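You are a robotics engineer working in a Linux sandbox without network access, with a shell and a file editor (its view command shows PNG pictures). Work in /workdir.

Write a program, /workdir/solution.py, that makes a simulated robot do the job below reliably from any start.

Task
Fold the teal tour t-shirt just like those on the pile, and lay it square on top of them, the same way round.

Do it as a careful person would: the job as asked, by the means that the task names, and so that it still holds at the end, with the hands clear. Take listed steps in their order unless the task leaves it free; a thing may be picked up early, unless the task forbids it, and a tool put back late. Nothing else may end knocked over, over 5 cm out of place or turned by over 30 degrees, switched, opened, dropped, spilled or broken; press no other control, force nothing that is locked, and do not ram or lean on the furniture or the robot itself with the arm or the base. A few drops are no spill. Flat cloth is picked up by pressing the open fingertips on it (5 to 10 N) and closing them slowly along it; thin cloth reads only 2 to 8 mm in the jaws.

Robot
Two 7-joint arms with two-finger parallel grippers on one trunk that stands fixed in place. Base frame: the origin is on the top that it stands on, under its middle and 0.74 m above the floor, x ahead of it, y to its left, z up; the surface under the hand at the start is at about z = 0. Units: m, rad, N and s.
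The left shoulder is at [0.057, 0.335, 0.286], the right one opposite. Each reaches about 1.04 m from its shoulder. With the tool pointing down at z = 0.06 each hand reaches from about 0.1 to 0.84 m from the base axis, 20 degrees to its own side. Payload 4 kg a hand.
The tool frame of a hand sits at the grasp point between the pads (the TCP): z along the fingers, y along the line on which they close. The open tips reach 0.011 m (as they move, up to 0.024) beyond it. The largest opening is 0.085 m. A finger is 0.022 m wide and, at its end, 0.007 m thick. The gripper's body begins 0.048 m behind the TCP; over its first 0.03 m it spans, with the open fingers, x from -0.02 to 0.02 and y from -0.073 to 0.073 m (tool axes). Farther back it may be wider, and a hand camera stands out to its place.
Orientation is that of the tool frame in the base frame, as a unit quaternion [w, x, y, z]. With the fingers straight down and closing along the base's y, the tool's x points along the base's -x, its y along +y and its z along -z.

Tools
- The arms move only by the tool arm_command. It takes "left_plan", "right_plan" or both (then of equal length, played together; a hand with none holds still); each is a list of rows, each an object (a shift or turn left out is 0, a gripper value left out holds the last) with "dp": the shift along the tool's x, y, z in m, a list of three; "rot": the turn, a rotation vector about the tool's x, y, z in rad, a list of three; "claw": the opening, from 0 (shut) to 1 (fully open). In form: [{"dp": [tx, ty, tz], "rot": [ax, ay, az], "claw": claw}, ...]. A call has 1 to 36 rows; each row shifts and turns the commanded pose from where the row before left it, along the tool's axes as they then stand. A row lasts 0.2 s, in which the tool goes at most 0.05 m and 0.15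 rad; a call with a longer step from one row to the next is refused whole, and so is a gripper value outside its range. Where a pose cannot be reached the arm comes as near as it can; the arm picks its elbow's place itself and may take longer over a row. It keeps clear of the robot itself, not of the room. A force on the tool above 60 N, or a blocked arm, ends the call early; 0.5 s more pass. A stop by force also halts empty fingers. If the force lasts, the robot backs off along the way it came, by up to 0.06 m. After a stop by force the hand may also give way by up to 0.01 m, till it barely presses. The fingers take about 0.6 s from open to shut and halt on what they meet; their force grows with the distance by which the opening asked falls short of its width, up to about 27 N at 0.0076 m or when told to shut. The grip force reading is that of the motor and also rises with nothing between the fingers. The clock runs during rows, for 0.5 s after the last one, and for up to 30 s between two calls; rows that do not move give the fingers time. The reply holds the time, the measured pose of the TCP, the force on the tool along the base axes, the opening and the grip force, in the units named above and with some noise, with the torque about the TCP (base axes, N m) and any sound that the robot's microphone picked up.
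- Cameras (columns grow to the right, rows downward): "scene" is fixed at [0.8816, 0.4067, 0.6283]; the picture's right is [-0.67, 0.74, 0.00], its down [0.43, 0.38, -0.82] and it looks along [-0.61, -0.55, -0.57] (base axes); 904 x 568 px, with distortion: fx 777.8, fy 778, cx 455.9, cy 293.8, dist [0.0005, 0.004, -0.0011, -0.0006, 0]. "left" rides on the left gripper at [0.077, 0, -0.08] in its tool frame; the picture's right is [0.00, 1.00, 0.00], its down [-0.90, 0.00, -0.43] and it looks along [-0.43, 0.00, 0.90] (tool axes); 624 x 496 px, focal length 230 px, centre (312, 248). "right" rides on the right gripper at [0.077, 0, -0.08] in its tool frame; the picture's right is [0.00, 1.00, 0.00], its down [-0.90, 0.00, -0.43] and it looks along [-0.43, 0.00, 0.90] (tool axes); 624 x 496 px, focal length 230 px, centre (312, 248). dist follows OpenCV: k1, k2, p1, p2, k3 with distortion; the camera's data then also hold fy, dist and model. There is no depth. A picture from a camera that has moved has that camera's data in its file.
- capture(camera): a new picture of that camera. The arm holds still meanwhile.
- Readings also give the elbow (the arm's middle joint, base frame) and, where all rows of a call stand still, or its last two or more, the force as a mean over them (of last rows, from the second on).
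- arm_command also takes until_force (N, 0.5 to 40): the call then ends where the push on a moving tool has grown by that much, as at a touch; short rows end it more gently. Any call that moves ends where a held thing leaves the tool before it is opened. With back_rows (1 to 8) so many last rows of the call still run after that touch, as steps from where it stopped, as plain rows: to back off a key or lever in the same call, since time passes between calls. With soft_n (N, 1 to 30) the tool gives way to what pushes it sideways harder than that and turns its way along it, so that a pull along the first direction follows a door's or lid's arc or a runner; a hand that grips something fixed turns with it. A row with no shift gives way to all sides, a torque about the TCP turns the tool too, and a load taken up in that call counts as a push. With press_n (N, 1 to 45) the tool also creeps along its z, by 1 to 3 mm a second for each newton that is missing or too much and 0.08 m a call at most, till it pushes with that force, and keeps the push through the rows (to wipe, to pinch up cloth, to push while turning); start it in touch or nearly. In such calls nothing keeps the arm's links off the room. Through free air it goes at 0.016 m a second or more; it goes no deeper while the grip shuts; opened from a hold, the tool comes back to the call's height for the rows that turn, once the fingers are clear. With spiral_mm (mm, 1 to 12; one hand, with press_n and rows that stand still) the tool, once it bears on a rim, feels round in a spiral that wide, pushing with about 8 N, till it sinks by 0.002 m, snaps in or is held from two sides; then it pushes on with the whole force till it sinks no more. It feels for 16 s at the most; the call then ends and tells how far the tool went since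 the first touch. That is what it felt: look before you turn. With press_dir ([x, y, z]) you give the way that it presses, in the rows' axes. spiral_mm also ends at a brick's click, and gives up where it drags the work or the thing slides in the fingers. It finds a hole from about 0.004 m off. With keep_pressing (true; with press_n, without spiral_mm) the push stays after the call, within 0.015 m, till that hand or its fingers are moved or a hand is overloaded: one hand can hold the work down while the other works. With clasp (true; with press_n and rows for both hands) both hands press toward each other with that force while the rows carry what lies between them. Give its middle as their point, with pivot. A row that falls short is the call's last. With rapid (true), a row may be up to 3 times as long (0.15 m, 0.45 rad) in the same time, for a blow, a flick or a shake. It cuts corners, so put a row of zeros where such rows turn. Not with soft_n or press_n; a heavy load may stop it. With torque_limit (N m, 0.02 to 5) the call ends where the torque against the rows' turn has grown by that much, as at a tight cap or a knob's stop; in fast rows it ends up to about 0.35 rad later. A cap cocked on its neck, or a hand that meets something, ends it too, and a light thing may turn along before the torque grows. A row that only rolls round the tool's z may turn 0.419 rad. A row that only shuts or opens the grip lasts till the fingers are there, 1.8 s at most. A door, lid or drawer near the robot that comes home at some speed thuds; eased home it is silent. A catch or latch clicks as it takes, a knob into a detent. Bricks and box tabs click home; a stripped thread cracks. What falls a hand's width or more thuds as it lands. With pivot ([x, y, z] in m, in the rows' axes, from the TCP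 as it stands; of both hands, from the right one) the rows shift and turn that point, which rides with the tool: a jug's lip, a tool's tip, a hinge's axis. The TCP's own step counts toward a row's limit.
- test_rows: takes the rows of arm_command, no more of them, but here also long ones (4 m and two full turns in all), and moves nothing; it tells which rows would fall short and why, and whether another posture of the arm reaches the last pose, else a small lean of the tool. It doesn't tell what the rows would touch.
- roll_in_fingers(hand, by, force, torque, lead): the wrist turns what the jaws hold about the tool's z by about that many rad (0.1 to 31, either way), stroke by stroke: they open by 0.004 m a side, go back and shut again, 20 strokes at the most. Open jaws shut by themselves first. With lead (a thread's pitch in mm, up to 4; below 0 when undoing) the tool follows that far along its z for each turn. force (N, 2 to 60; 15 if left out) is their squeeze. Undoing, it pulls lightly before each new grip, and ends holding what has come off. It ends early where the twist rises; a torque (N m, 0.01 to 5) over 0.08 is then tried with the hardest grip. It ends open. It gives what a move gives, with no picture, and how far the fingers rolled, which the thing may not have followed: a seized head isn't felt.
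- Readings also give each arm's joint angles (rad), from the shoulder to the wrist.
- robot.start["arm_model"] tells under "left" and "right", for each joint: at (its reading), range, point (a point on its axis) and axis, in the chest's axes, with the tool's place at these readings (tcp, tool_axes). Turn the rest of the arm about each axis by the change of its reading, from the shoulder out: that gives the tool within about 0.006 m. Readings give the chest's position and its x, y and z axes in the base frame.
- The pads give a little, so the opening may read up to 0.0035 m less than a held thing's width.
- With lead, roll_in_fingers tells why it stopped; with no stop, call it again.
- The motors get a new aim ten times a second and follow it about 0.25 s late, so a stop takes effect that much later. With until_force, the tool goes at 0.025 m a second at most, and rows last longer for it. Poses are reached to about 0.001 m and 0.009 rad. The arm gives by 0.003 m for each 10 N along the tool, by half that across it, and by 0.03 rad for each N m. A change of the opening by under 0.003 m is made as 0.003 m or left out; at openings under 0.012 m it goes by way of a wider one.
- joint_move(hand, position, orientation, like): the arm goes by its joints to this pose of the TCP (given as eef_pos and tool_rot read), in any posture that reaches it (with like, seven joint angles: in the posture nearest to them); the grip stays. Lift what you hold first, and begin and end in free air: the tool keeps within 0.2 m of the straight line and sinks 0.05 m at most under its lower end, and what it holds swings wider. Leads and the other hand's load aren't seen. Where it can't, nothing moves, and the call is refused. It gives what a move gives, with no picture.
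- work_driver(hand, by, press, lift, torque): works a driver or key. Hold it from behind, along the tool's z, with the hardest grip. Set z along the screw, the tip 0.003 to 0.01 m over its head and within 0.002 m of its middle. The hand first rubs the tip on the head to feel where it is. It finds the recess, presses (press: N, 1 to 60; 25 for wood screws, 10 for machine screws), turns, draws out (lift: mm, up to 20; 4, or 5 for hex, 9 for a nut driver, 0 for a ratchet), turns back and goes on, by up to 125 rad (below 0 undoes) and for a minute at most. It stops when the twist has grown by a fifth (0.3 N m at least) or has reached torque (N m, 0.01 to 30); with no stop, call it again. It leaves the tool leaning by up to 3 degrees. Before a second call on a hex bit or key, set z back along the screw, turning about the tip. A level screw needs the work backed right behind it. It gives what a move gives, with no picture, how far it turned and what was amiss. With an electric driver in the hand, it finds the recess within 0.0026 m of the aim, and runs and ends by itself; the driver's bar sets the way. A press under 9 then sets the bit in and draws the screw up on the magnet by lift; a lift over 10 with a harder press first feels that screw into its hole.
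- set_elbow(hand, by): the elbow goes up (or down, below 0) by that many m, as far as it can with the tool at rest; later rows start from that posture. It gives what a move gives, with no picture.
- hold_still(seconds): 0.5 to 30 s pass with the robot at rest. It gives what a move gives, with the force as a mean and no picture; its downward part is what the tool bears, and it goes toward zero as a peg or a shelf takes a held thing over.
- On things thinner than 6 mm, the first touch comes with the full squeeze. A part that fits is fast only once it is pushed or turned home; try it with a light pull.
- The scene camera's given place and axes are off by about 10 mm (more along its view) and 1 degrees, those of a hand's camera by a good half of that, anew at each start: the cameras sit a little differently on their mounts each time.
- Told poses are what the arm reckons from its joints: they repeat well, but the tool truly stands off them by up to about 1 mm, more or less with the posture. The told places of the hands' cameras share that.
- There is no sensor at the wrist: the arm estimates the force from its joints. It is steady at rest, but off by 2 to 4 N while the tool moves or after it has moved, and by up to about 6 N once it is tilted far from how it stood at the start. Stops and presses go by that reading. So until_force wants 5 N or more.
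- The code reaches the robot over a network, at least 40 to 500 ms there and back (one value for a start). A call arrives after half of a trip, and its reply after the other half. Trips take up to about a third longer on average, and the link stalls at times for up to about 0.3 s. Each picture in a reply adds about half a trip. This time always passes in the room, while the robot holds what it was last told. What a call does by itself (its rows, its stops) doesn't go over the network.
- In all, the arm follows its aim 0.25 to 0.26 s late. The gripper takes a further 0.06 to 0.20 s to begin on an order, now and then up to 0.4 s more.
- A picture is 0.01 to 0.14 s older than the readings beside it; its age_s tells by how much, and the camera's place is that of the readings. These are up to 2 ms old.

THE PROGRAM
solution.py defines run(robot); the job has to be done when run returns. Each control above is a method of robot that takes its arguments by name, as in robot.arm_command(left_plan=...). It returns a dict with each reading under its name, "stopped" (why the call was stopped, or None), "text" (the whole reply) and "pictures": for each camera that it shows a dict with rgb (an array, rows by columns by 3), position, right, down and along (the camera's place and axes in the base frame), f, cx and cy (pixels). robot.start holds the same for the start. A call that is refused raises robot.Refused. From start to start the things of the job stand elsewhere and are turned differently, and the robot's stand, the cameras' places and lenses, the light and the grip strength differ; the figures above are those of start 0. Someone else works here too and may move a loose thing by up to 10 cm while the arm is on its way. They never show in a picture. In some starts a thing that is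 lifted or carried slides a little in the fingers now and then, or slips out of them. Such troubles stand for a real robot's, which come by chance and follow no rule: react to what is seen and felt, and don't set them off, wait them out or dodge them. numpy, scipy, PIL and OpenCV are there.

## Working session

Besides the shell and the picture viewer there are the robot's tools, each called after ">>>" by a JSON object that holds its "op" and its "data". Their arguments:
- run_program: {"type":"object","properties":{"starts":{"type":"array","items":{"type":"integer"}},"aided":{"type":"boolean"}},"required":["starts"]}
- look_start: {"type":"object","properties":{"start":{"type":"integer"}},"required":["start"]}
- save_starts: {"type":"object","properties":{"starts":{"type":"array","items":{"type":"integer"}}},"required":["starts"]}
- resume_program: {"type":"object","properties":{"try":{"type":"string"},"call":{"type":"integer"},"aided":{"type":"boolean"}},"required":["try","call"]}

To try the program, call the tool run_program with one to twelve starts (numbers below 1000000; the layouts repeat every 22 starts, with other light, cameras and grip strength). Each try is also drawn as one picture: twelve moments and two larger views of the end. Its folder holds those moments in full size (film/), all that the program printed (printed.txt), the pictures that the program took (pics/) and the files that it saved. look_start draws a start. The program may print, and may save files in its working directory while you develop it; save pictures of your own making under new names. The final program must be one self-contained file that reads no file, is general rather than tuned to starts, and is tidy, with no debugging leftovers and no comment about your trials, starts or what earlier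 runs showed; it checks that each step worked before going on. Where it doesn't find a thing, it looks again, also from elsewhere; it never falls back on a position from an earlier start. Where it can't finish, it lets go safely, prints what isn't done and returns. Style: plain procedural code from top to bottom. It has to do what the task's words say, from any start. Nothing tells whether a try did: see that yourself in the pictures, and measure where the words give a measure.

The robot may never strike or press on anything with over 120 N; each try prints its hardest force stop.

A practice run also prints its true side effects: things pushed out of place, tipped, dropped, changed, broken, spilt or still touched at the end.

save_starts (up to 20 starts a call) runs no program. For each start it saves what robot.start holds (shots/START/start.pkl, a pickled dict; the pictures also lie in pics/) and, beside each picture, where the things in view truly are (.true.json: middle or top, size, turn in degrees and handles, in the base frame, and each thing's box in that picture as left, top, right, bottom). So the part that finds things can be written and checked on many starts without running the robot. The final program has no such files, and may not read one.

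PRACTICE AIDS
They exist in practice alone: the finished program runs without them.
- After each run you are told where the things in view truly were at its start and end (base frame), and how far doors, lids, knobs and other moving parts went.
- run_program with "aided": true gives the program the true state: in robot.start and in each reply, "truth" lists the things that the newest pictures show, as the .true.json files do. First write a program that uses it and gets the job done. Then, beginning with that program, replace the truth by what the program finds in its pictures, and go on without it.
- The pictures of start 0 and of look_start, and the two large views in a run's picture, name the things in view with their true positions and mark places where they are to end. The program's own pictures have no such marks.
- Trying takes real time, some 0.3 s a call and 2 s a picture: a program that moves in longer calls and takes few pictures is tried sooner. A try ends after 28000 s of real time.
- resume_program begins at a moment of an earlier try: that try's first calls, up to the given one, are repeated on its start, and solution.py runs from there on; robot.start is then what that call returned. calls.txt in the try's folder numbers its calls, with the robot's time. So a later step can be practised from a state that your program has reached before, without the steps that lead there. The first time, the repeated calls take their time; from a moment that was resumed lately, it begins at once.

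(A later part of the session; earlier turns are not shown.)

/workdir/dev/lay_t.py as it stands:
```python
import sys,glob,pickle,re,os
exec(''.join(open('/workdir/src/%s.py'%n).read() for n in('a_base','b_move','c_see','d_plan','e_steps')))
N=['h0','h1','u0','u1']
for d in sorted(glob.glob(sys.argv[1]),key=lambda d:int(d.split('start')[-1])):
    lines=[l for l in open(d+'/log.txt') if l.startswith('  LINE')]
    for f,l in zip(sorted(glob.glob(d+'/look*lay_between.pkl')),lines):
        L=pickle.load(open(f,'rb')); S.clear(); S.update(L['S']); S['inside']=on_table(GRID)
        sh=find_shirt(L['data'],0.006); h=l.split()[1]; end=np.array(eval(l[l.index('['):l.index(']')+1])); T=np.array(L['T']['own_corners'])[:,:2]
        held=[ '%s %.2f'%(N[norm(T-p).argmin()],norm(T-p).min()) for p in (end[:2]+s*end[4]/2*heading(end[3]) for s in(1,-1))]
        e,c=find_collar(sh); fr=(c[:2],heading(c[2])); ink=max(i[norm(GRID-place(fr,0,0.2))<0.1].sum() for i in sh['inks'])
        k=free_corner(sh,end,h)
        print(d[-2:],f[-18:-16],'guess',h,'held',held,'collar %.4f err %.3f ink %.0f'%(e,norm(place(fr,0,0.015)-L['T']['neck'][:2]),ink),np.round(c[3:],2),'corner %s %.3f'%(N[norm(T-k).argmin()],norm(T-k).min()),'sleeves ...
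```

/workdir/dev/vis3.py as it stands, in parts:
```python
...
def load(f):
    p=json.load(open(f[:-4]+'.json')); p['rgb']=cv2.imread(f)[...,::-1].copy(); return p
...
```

View /workdir/start0/pics/000_scene.png

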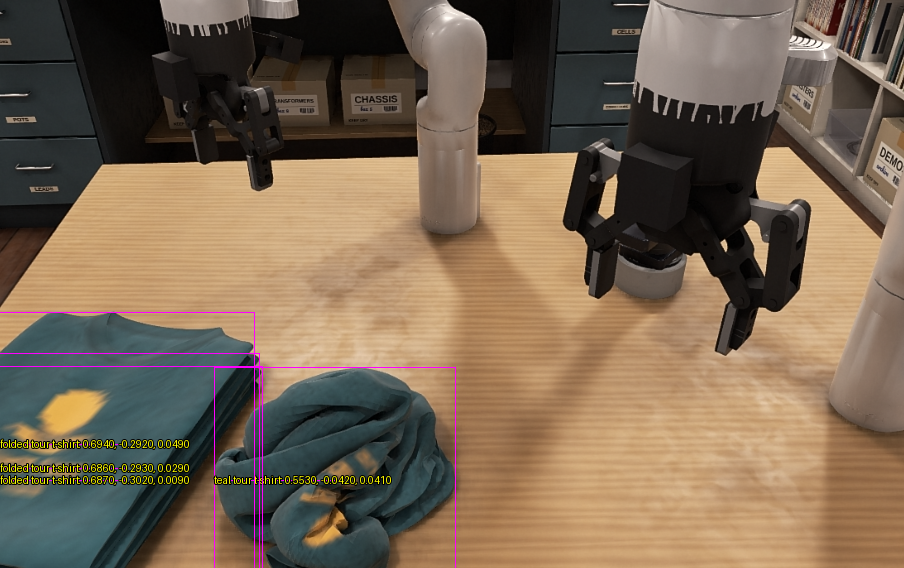

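View /workdir/pics/t0.png

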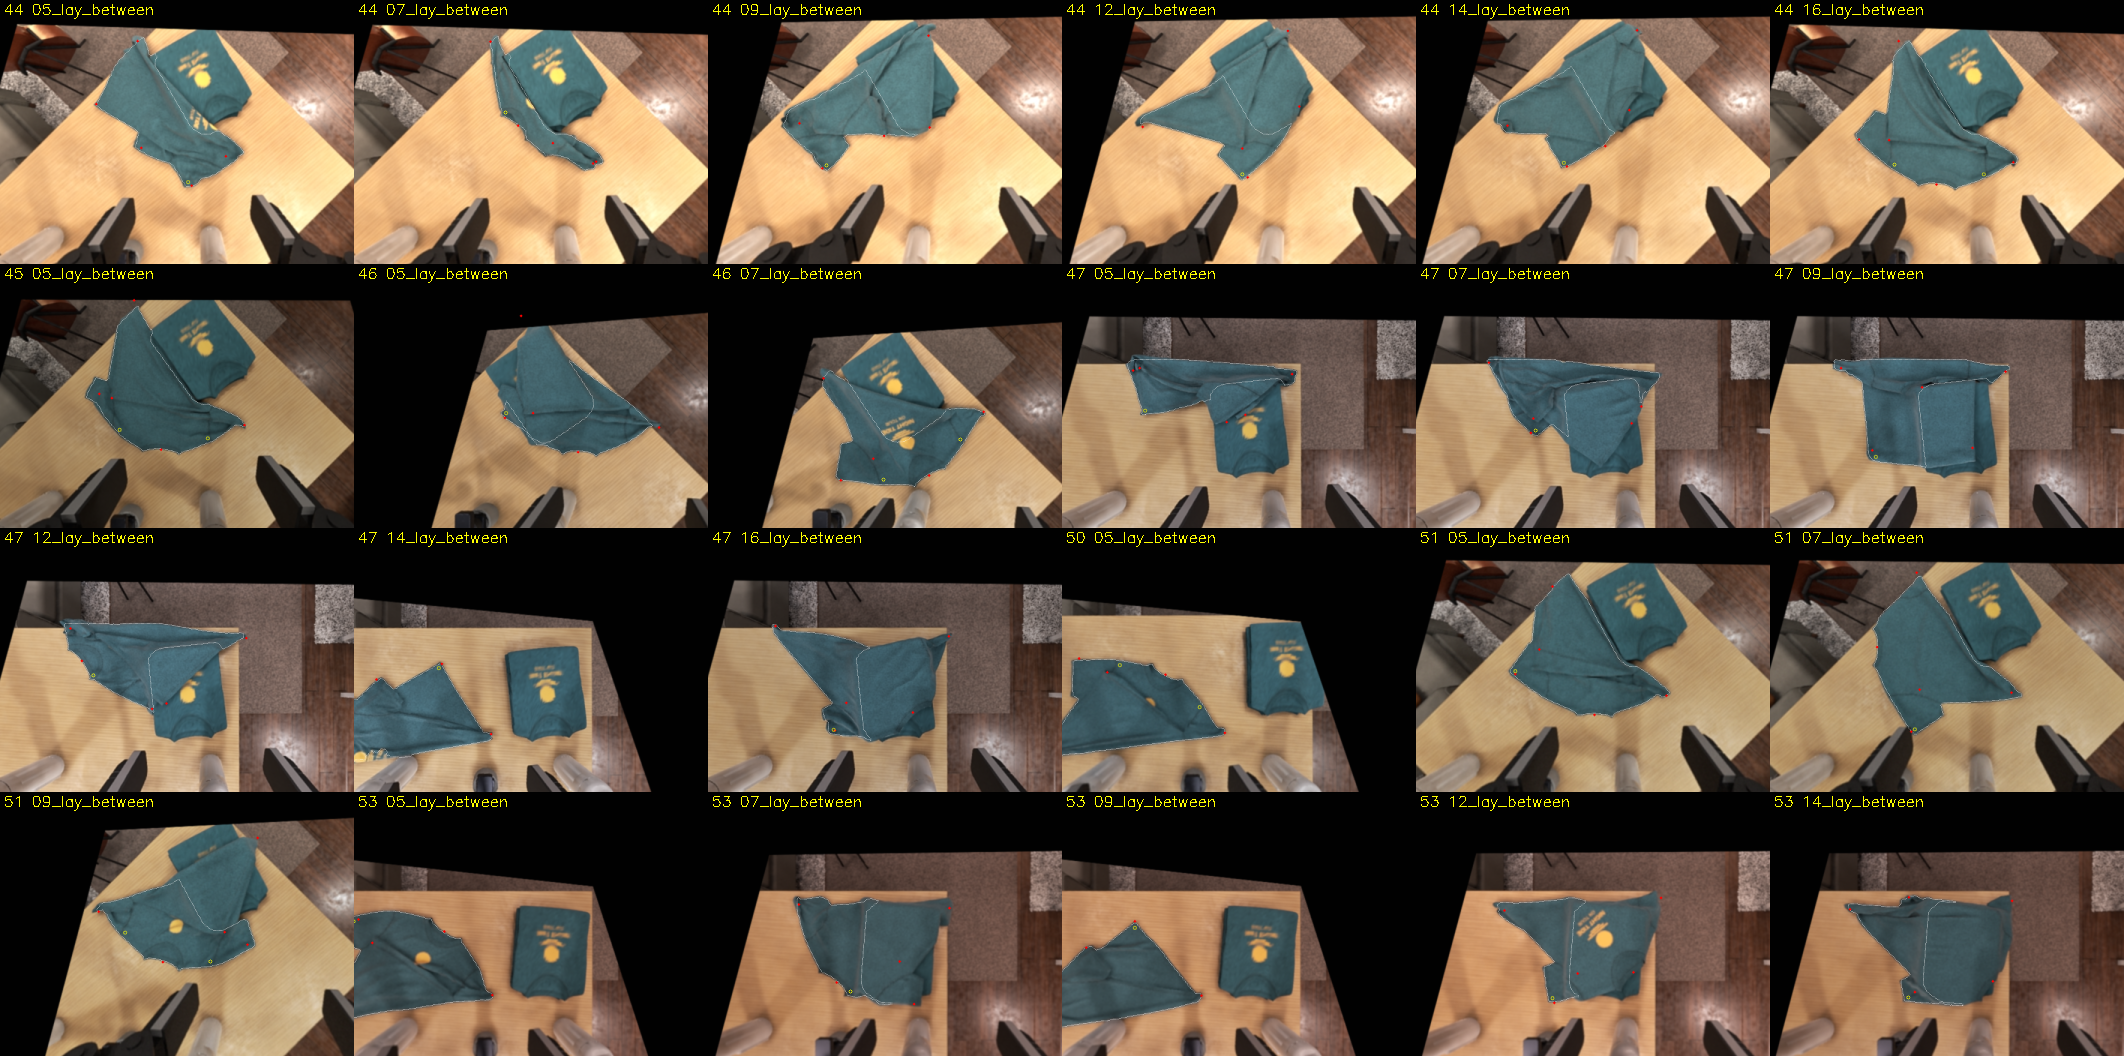

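```bash
cd /workdir && python3 dev/lay_t.py 'runs/015_*'; python3 dev/zoom.py 'runs/015_*' 'halve|stacked' 5 0.002
```

```text
44 05 guess right held ['h0 0.04', 'u0 0.23'] collar 0.0071 err 0.386 ink 0 [-0.86  0.82  0.58] corner u0 0.024 sleeves [[-0.25, 0.2], [-0.06, 0.03]]
44 07 guess right held ['u0 0.05', 'h0 0.01'] collar 0.0030 err 0.004 ink 63 [0.62 0.16 0.95] corner h1 0.242 sleeves [[0.32, 0.19], [-0.34, 0.12]]
44 09 guess left held ['u0 0.24', 'h0 0.03'] collar 0.0067 err 0.353 ink 0 [0.13 1.55 1.02] corner u0 0.018 sleeves [[0.19, 0.37], [0.19, 0.08]]
44 12 guess left held ['h0 0.01', 'u0 0.01'] collar 0.0045 err 0.397 ink 0 [1.56 0.03 1.07] corner u1 0.025 sleeves [[0.41, -0.02], [-0.04, 0.43]]
44 14 guess left held ['h1 0.05', 'u1 0.03'] collar 0.0056 err 0.339 ink 0 [1.54 0.15 1.  ] corner u0 0.019 sleeves [[-0.15, 0.37], [0.39, 0.02]]
44 16 guess right held ['h0 0.04', 'u0 0.01'] collar 0.0016 err 0.004 ink 0 [0.49 0.48 0.95] corner u1 0.017 sleeves [[-0.3, 0.14], [0.34, 0.17]]
45 05 guess right held ['h0 0.03', 'u0 0.01'] collar 0.0022 err 0.006 ink 0 [0.53 0.52 0.95] corner u1 0.055 sleeves [[-0.33, 0.15], [0.28, 0.23]]
46 05 guess right held ['h0 0.02', 'u0 0.02'] collar 0.0024 err 0.007 ink 0 [0.46 0.51 0.9 ] corner u1 0.025 sleeves [[-0.32, 0.14], [0.32, 0.14]]
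46 07 guess left held ['h1 0.02', 'u1 0.05'] collar 0.0027 err 0.000 ink 259 [0.63 0.49 0.94] corner u0 0.021 sleeves [[0.33, 0.18], [-0.33, 0.13]]
47 05 guess left held ['h0 0.01', 'u1 0.29'] collar 0.0063 err 0.469 ink 0 [0.28 0.64 0.91] corner h1 0.187 sleeves [[-0.16, -0.09], [-0.24, -0.08]]
47 07 guess left held ['u1 0.30', 'h0 0.17'] collar 0.0060 err 0.158 ink 0 [0.02 0.41 0.68] corner u0 0.019 sleeves [[-0.18, 0.06], [-0.13, 0.09]]
47 09 guess left held ['u1 0.01', 'u0 0.04'] collar 0.0065 err 0.250 ink 0 [-0.93  0.01  0.92] corner h0 0.042 sleeves [[-0.04, 0.62], [0.12, -0.05]]
47 12 guess left held ['u0 0.01', 'h0 0.01'] collar 0.0024 err 0.007 ink 19 [0.51 0.47 0.96] corner u0 0.221 sleeves [[0.14, 0.06], [-0.33, 0.14]]
47 14 guess right held ['u1 0.27', 'h1 0.01'] collar 0.0058 err 0.231 ink 0 [-0.39  0.3   0.95] corner h0 0.008 sleeves [[0.03, 0.33], [0.14, 0.22]]
47 16 guess left held ['h0 0.01', 'u0 0.02'] collar 0.0073 err 0.499 ink 0 [0.37 0.38 0.98] corner u1 0.022 sleeves [[0.52, -0.06], [0.11, 0.4]]
50 05 guess right held ['h0 0.02', 'u0 0.01'] collar 0.0022 err 0.002 ink 129 [0.45 0.38 0.89] corner u1 0.025 sleeves [[0.33, 0.12], [-0.35, 0.12]]
51 05 guess right held ['h0 0.10', 'u0 0.01'] collar 0.0044 err 0.004 ink 0 [0.53 0.52 0.8 ] corner u1 0.021 sleeves [[-0.29, 0.1], [0.34, 0.17]]
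51 07 guess right held ['u1 0.05', 'h1 0.03'] collar 0.0017 err 0.004 ink 0 [0.63 0.48 0.98] corner u0 0.017 sleeves [[-0.36, 0.15], [0.31, 0.19]]
51 09 guess left held ['u0 0.01', 'h0 0.01'] collar 0.0021 err 0.002 ink 405 [0.52 0.46 0.95] corner u1 0.031 sleeves [[0.32, 0.13], [-0.32, 0.19]]
53 05 guess right held ['h0 0.02', 'u0 0.01'] collar 0.0014 err 0.001 ink 354 [0.45 0.4  0.97] corner u1 0.036 sleeves [[0.32, 0.12], [-0.32, 0.17]]
53 07 guess left held ['u1 0.05', 'h1 0.07'] collar 0.0019 err 0.001 ink 0 [0.43 0.67 0.95] corner h0 0.259 sleeves [[-0.3, 0.16], [0.33, 0.16]]
53 09 guess right held ['u0 0.22', 'h0 0.01'] collar 0.0059 err 0.416 ink 0 [-0.41  0.55  0.6 ] corner h1 0.007 sleeves [[-0.28, 0.07], [-0.06, 0.01]]
53 12 guess left held ['h1 0.04', 'u1 0.04'] collar 0.0099 err 0.352 ink 0 [-0.99  0.27  0.34] corner u0 0.021 sleeves [[-0.16, 0.07], [0.36, 0.41]]
53 14 guess left held ['h0 0.01', 'u0 0.06'] collar 0.0047 err 0.520 ink 0 [ 0.44 -0.36  0.84] corner u1 0.053 sleeves [[0.47, 0.15], [-0.04, 0.39]]
53 16 guess left held ['h1 0.06', 'u1 0.07'] collar 0.0066 err 0.507 ink 0 [0.26 0.28 0.85] corner u0 0.052 sleeves [[0.04, 0.39], [0.45, 0.09]]
54 05 guess left held ['u0 0.02', 'h0 0.05'] collar 0.0022 err 0.002 ink 652 [0.51 0.55 0.96] corner u1 0.023 sleeves [[0.33, 0.15], [-0.34, 0.17]]
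56 05 guess right held ['h1 0.05', 'u1 0.07'] collar 0.0022 err 0.005 ink 0 [0.5  0.51 0.95] corner u1 0.224 sleeves [[-0.35, 0.16], [0.14, 0.06]]
57 07 guess left held ['u0 0.08', 'h0 0.04'] collar 0.0036 err 0.023 ink 0 [0.85 0.07 1.08] corner u0 0.203 sleeves [[0.11, 0.02], [-0.38, 0.06]]
57 09 guess left held ['h1 0.03', 'u1 0.27'] collar 0.0061 err 0.313 ink 0 [0.13 1.61 1.02] corner h0 0.008 sleeves [[0.26, -0.1], [0.18, -0.3]]
57 11 guess left held ['u0 0.02', 'h0 0.01'] collar 0.0027 err 0.007 ink 331 [0.36 0.39 1.03] corner u0 0.261 sleeves [[0.17, 0.04], [-0.34, 0.09]]
60 05 guess left held ['h0 0.01', 'u0 0.01'] collar 0.0018 err 0.003 ink 0 [0.43 0.58 0.97] corner u1 0.024 sleeves [[-0.29, 0.13], [0.35, 0.15]]
60 07 guess right held ['u1 0.06', 'h1 0.03'] collar 0.0063 err 0.026 ink 0 [0.65 0.62 0.57] corner u0 0.022 sleeves [[-0.29, 0.2], [0.32, 0.17]]
60 09 guess left held ['u0 0.01', 'h0 0.01'] collar 0.0021 err 0.006 ink 606 [0.49 0.46 0.97] corner u1 0.020 sleeves [[0.31, 0.15], [-0.34, 0.17]]
63 05 guess left held ['h0 0.02', 'u0 0.31'] collar 0.0052 err 0.494 ink 0 [ 1.16 -0.04  0.98] corner u1 0.133 sleeves [[-0.3, -0.15], [-0.21, -0.16]]
63 07 guess left held ['u0 0.02', 'u1 0.11'] collar 0.0120 err 0.124 ink 0 [ 0.52 -0.04  0.99] corner h1 0.026 sleeves [[0.18, -0.1], [-0.02, 0.42]]
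63 09 guess left held ['u1 0.18', 'h1 0.03'] collar 0.0037 err 0.081 ink 0 [ 1.1  -0.23  0.99] corner u1 0.026 sleeves [[-0.27, -0.06], [0.09, 0.02]]
63 12 guess left held ['h1 0.02', 'u1 0.05'] collar 0.0087 err 0.238 ink 0 [0.24 0.54 0.54] corner u0 0.020 sleeves [[0.12, 0.01], [-0.41, 0.37]]
63 14 guess left held ['h0 0.01', 'u0 0.03'] collar 0.0097 err 0.457 ink 0 [1.36 2.94 0.86] corner u1 0.022 sleeves [[0.47, 0.02], [0.02, 0.46]]
63 16 guess left held ['u0 0.10', 'u1 0.03'] collar 0.0071 err 0.338 ink 0 [0.2  1.55 1.02] corner h1 0.006 sleeves [[0.36, -0.09], [0.43, 0.51]]
20
```

View /workdir/pics/z0.png

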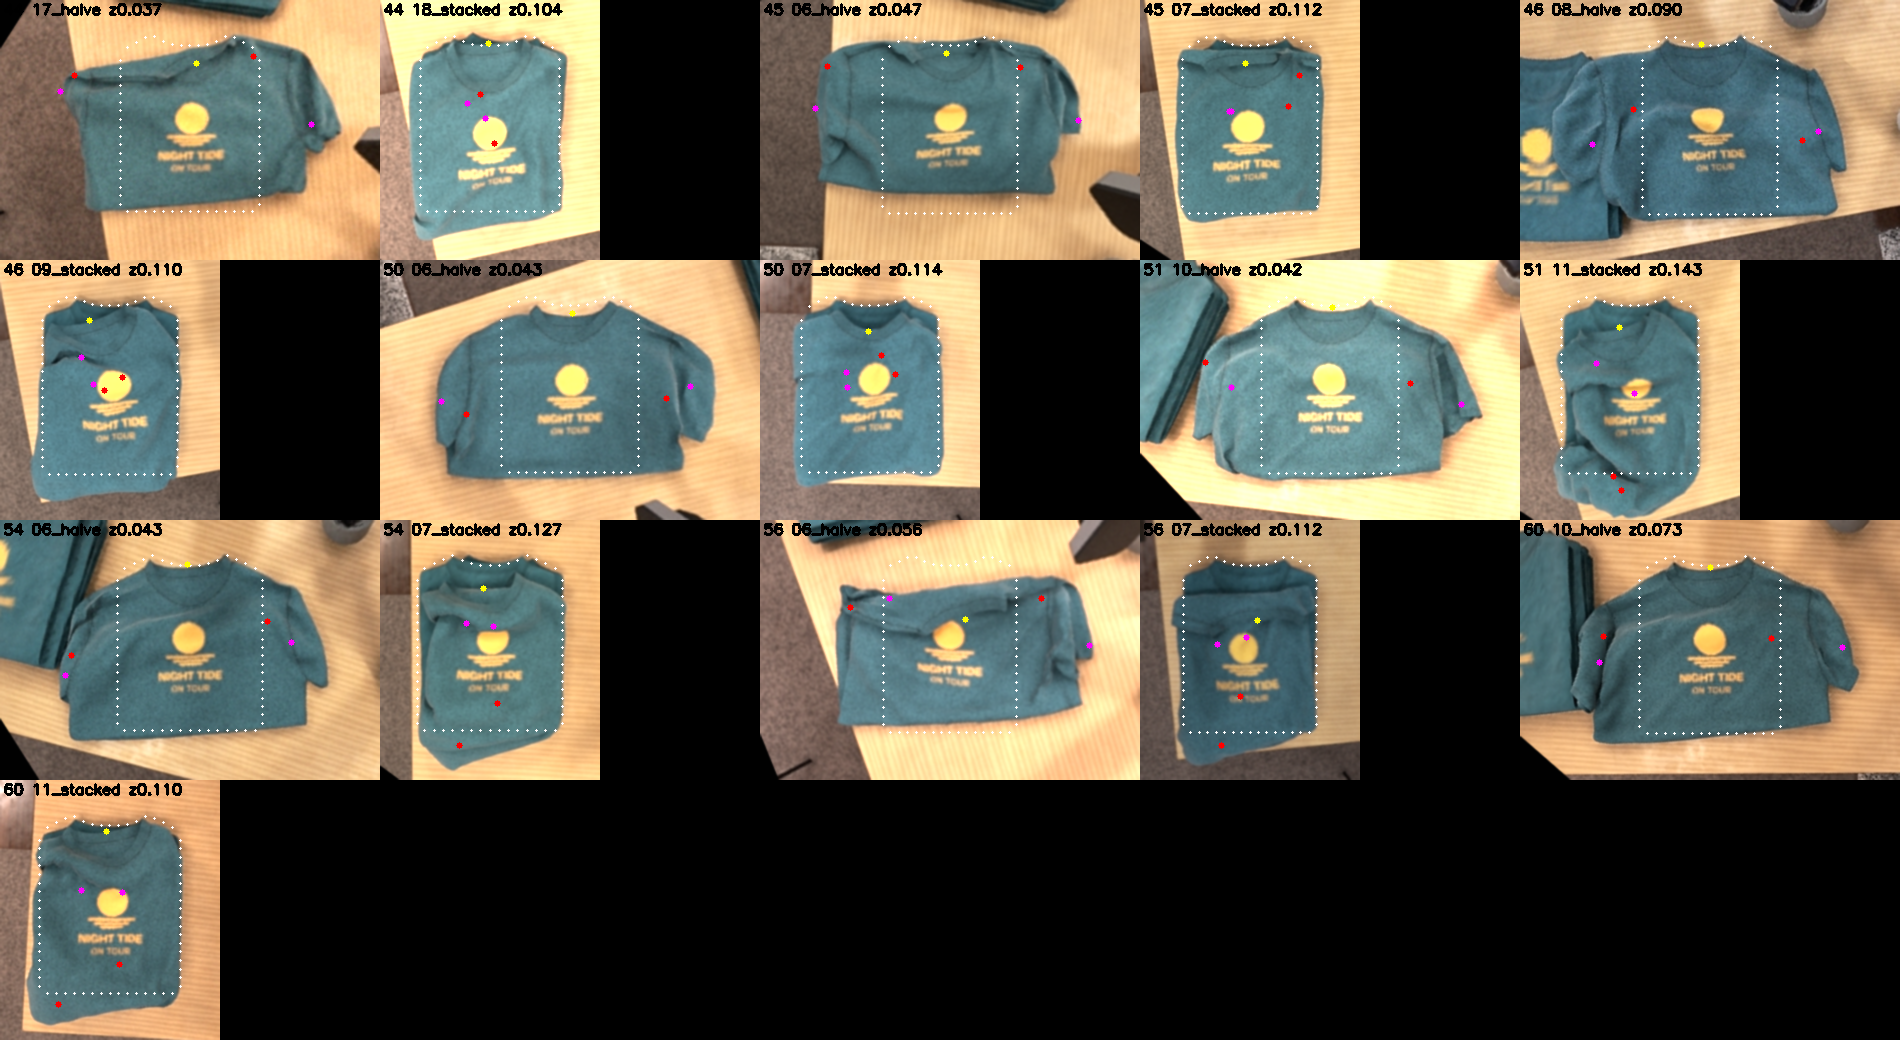

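```bash
cd /workdir && ls shots | head -30; python3 - <<'E'
import json,glob,pickle
f=sorted(glob.glob('shots/*/pics/*.true.json'))[0]
print(f); print(json.dumps(json.load(open(f)),indent=0)[:2500].replace('\n',' '))
L=pickle.load(open(sorted(glob.glob('runs/015_start45/look*stacked.pkl'))[0],'rb')); print(L['T']); print(L['P'])
E
grep -n "lay<\|lift_line\|glide\|pinch\|let_go" runs/015_start45/log.txt | tail -32 | cut -c1-220
```

```text
0
1
10
109
11
12
13
131
14
15
153
16
17
175
18
19
197
2
20
21
219
241
263
3
4
43
5
6
65
7
shots/0/pics/000_left.true.json
{ "time_s": 0.0, "things": [ { "name": "teal tour t-shirt", "centre": [ 0.553, -0.042, 0.041 ], "corners": [ [ 0.632, 0.075, 0.002 ], [ 0.464, 0.038, 0.011 ], [ 0.441, -0.136, 0.012 ], [ 0.64, -0.116, 0.029 ] ], "top_z": 0.141, "own_corners": [ [ 0.442, -0.131, 0.002 ], [ 0.538, -0.032, 0.001 ], [ 0.57, -0.156, 0.003 ], [ 0.449, -0.057, 0.001 ] ], "lies_open": 0.13, "neck": [ 0.637, 0.07, 0.009 ], "box": [ 69, 145, 226, 292 ] }, { "name": "folded tour t-shirt", "centre": [ 0.694, -0.292, 0.049 ], "size": [ 0.286, 0.372, 0.02 ], "yaw": 118.0, "tilt": 0, "foot_top_z": [ 0.039, 0.059 ], "box": [ 0, 205, 150, 378 ] }, { "name": "folded tour t-shirt", "centre": [ 0.686, -0.293, 0.029 ], "size": [ 0.286, 0.372, 0.02 ], "yaw": 119.0, "tilt": 0, "foot_top_z": [ 0.016, 0.041 ], "box": [ 0, 201, 159, 335 ] }, { "name": "folded tour t-shirt", "centre": [ 0.687, -0.302, 0.009 ], "size": [ 0.286, 0.372, 0.02 ], "yaw": 116.0, "tilt": 0, "foot_top_z": [ -0.004, 0.022 ], "box": [ 0, 196, 159, 326 ] } ] }
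{'name': 'teal tour t-shirt', 'centre': [0.698, -0.297, 0.076], 'corners': [[0.736, -0.105, 0.085], [0.488, -0.273, 0.08], [0.635, -0.499, 0.076], [0.89, -0.3, 0.087]], 'top_z': 0.112, 'own_corners': [[0.604, -0.264, 0.06], [0.54, -0.283, 0.069], [0.678, -0.349, 0.082], [0.681, -0.353, 0.064]], 'lies_open': 0.27, 'neck': [0.585, -0.383, 0.068]}
{'name': 'folded tour t-shirt', 'centre': [0.681, -0.306, 0.049], 'size': [0.286, 0.372, 0.02], 'yaw': 126.0, 'tilt': 0, 'foot_top_z': [0.039, 0.059]}
37:29 travel<pinch r w90 t 65.5  | l [0.3, 0.62, 0.45] F[2, 0, 1] g0.0852 | r [0.589, 0.072, 0.145] F[-1, -2, 2] g0.0852
39:30 pinch<take /2 w93 t 66.4  | l [0.3, 0.62, 0.45] F[2, 0, 1] g0.0852 | r [0.588, 0.07, 0.072] F[-1, 1, 2] g0.0452
41:31 pinch<take /17 w154 t 70.4  | l [0.3, 0.62, 0.45] F[2, 0, 1] g0.0852 | r [0.592, 0.073, 0.01] F[-2, 3, 13] g0.0080
53:36 travel<pinch l w405 t 86.1  | l [0.328, -0.18, 0.146] F[0, 0, 2] g0.0852 | r [0.44, -0.309, 0.339] F[0, 2, 0] g0.0071
55:37 pinch<take /2 w417 t 87.1  | l [0.329, -0.18, 0.072] F[-1, 0, 1] g0.0452 | r [0.44, -0.309, 0.339] F[0, 2, 0] g0.0071
57:38 pinch<take /17 w462 t 91.0  | l [0.328, -0.179, 0.002] F[-1, 1, 4] g0.0053 | r [0.44, -0.309, 0.339] F[0, 2, 0] g0.0071
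70:44 travel<pinch r w654 t 108.5  | l [0.388, 0.26, 0.44] F[-1, 0, 0] g0.0048 | r [0.342, -0.232, 0.145] F[-1, 2, 1] g0.0852
72:45 pinch<take /2 w662 t 109.4  | l [0.388, 0.26, 0.44] F[-1, 0, 0] g0.0048 | r [0.341, -0.231, 0.072] F[-1, 1, 0] g0.0452
74:46 pinch<take /17 w694 t 113.4  | l [0.388, 0.26, 0.44] F[-1, 0, 0] g0.0048 | r [0.342, -0.231, 0.003] F[-1, 0, 7] g0.0053
80:48 glide<lay_between /11 w746 t 118.3  | l [0.722, 0.183, 0.548] F[-2, -1, -2] g0.0053 | r [0.252, -0.25, 0.551] F[-2, 0, -2] g0.0048
84:50 glide<lay /8 w787 t 122.6  | l [0.602, 0.36, 0.5] F[-1, -2, -1] g0.0048 | r [0.072, -0.122, 0.499] F[0, 3, 0] g0.0048
86:51 lay<lay_between /17 w832 t 126.7  | l [0.909, 0.021, 0.009] F[-1, 0, 1] g0.0048 | r [0.382, -0.462, 0.012] F[-1, 1, 1] g0.0053
88:52 let_go<lay /7 w853 t 128.9  | l [0.923, 0.007, 0.098] F[-1, -1, -1] g0.0852 | r [0.396, -0.477, 0.102] F[0, 0, 0] g0.0852
101:58 travel<pinch r w878 t 144.8  | l [0.432, 0.126, 0.5] F[0, 0, 1] g0.0852 | r [0.324, -0.317, 0.146] F[-2, 0, 0] g0.0852
103:59 travel<pinch l w882 t 149.1  | l [0.357, 0.051, 0.146] F[0, -1, 1] g0.0852 | r [0.324, -0.317, 0.147] F[-2, 0, 0] g0.0852
105:60 pinch<lift_line /2 w884 t 150.6  | l [0.357, 0.05, 0.072] F[-1, -1, 1] g0.0405 | r [0.323, -0.316, 0.072] F[0, 0, 1] g0.0405
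107:61 pinch<lift_line /17 w915 t 154.6  | l [0.359, 0.049, 0.004] F[0, -2, 7] g0.0032 | r [0.325, -0.316, 0.002] F[0, 0, 7] g0.0048
109:62 glide<lift_line /16 w968 t 159.0  | l [0.559, 0.038, 0.676] F[0, -2, 0] g0.0027 | r [0.527, -0.347, 0.677] F[-3, 0, 0] g0.0032
111:63 glide<lay /9 w989 t 161.6  | l [0.652, 0.137, 0.626] F[-2, -2, 0] g0.0027 | r [0.375, -0.136, 0.625] F[-1, 1, -2] g0.0032
113:64 lay<halve /22 w1036 t 166.6  | l [0.701, 0.086, 0.012] F[-2, -2, 2] g0.0027 | r [0.424, -0.186, 0.013] F[1, 2, 2] g0.0032
115:65 let_go<lay /7 w1060 t 169.1  | l [0.716, 0.072, 0.102] F[-1, 0, 1] g0.0852 | r [0.438, -0.201, 0.103] F[-2, 0, 0] g0.0852
133:75 travel<pinch r w1084 t 191.9  | l [0.419, 0.215, 0.5] F[-1, 0, 0] g0.0852 | r [0.452, -0.152, 0.147] F[-2, 0, 1] g0.0852
135:76 travel<pinch l w1088 t 195.0  | l [0.278, 0.008, 0.147] F[1, 0, 1] g0.0852 | r [0.453, -0.152, 0.147] F[-2, 0, 1] g0.0852
137:77 pinch<lift_line /2 w1090 t 196.5  | l [0.278, 0.009, 0.071] F[-1, 0, 2] g0.0405 | r [0.452, -0.152, 0.071] F[-2, 2, 2] g0.0405
139:78 pinch<lift_line /17 w1135 t 200.5  | l [0.28, 0.006, 0.005] F[0, 0, 9] g0.0060 | r [0.454, -0.151, 0.007] F[-3, -3, 15] g0.0060
141:79 glide<lift_line /15 w1196 t 204.5  | l [0.449, 0.191, 0.576] F[0, -2, 0] g0.0048 | r [0.624, 0.034, 0.573] F[-2, 0, 0] g0.0041
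143:80 glide<lay /15 w1244 t 208.1  | l [0.786, -0.214, 0.551] F[-1, -1, 0] g0.0041 | r [0.594, -0.355, 0.547] F[-3, 1, 0] g0.0041
145:81 lay<stack /19 w1319 t 213.0  | l [0.72, -0.121, 0.079] F[0, -2, 0] g0.0036 | r [0.529, -0.262, 0.078] F[1, -1, 1] g0.0041
147:82 let_go<lay /7 w1340 t 215.4  | l [0.708, -0.105, 0.168] F[-2, -2, 1] g0.0848 | r [0.517, -0.245, 0.168] F[-1, 2, 0] g0.0852
```

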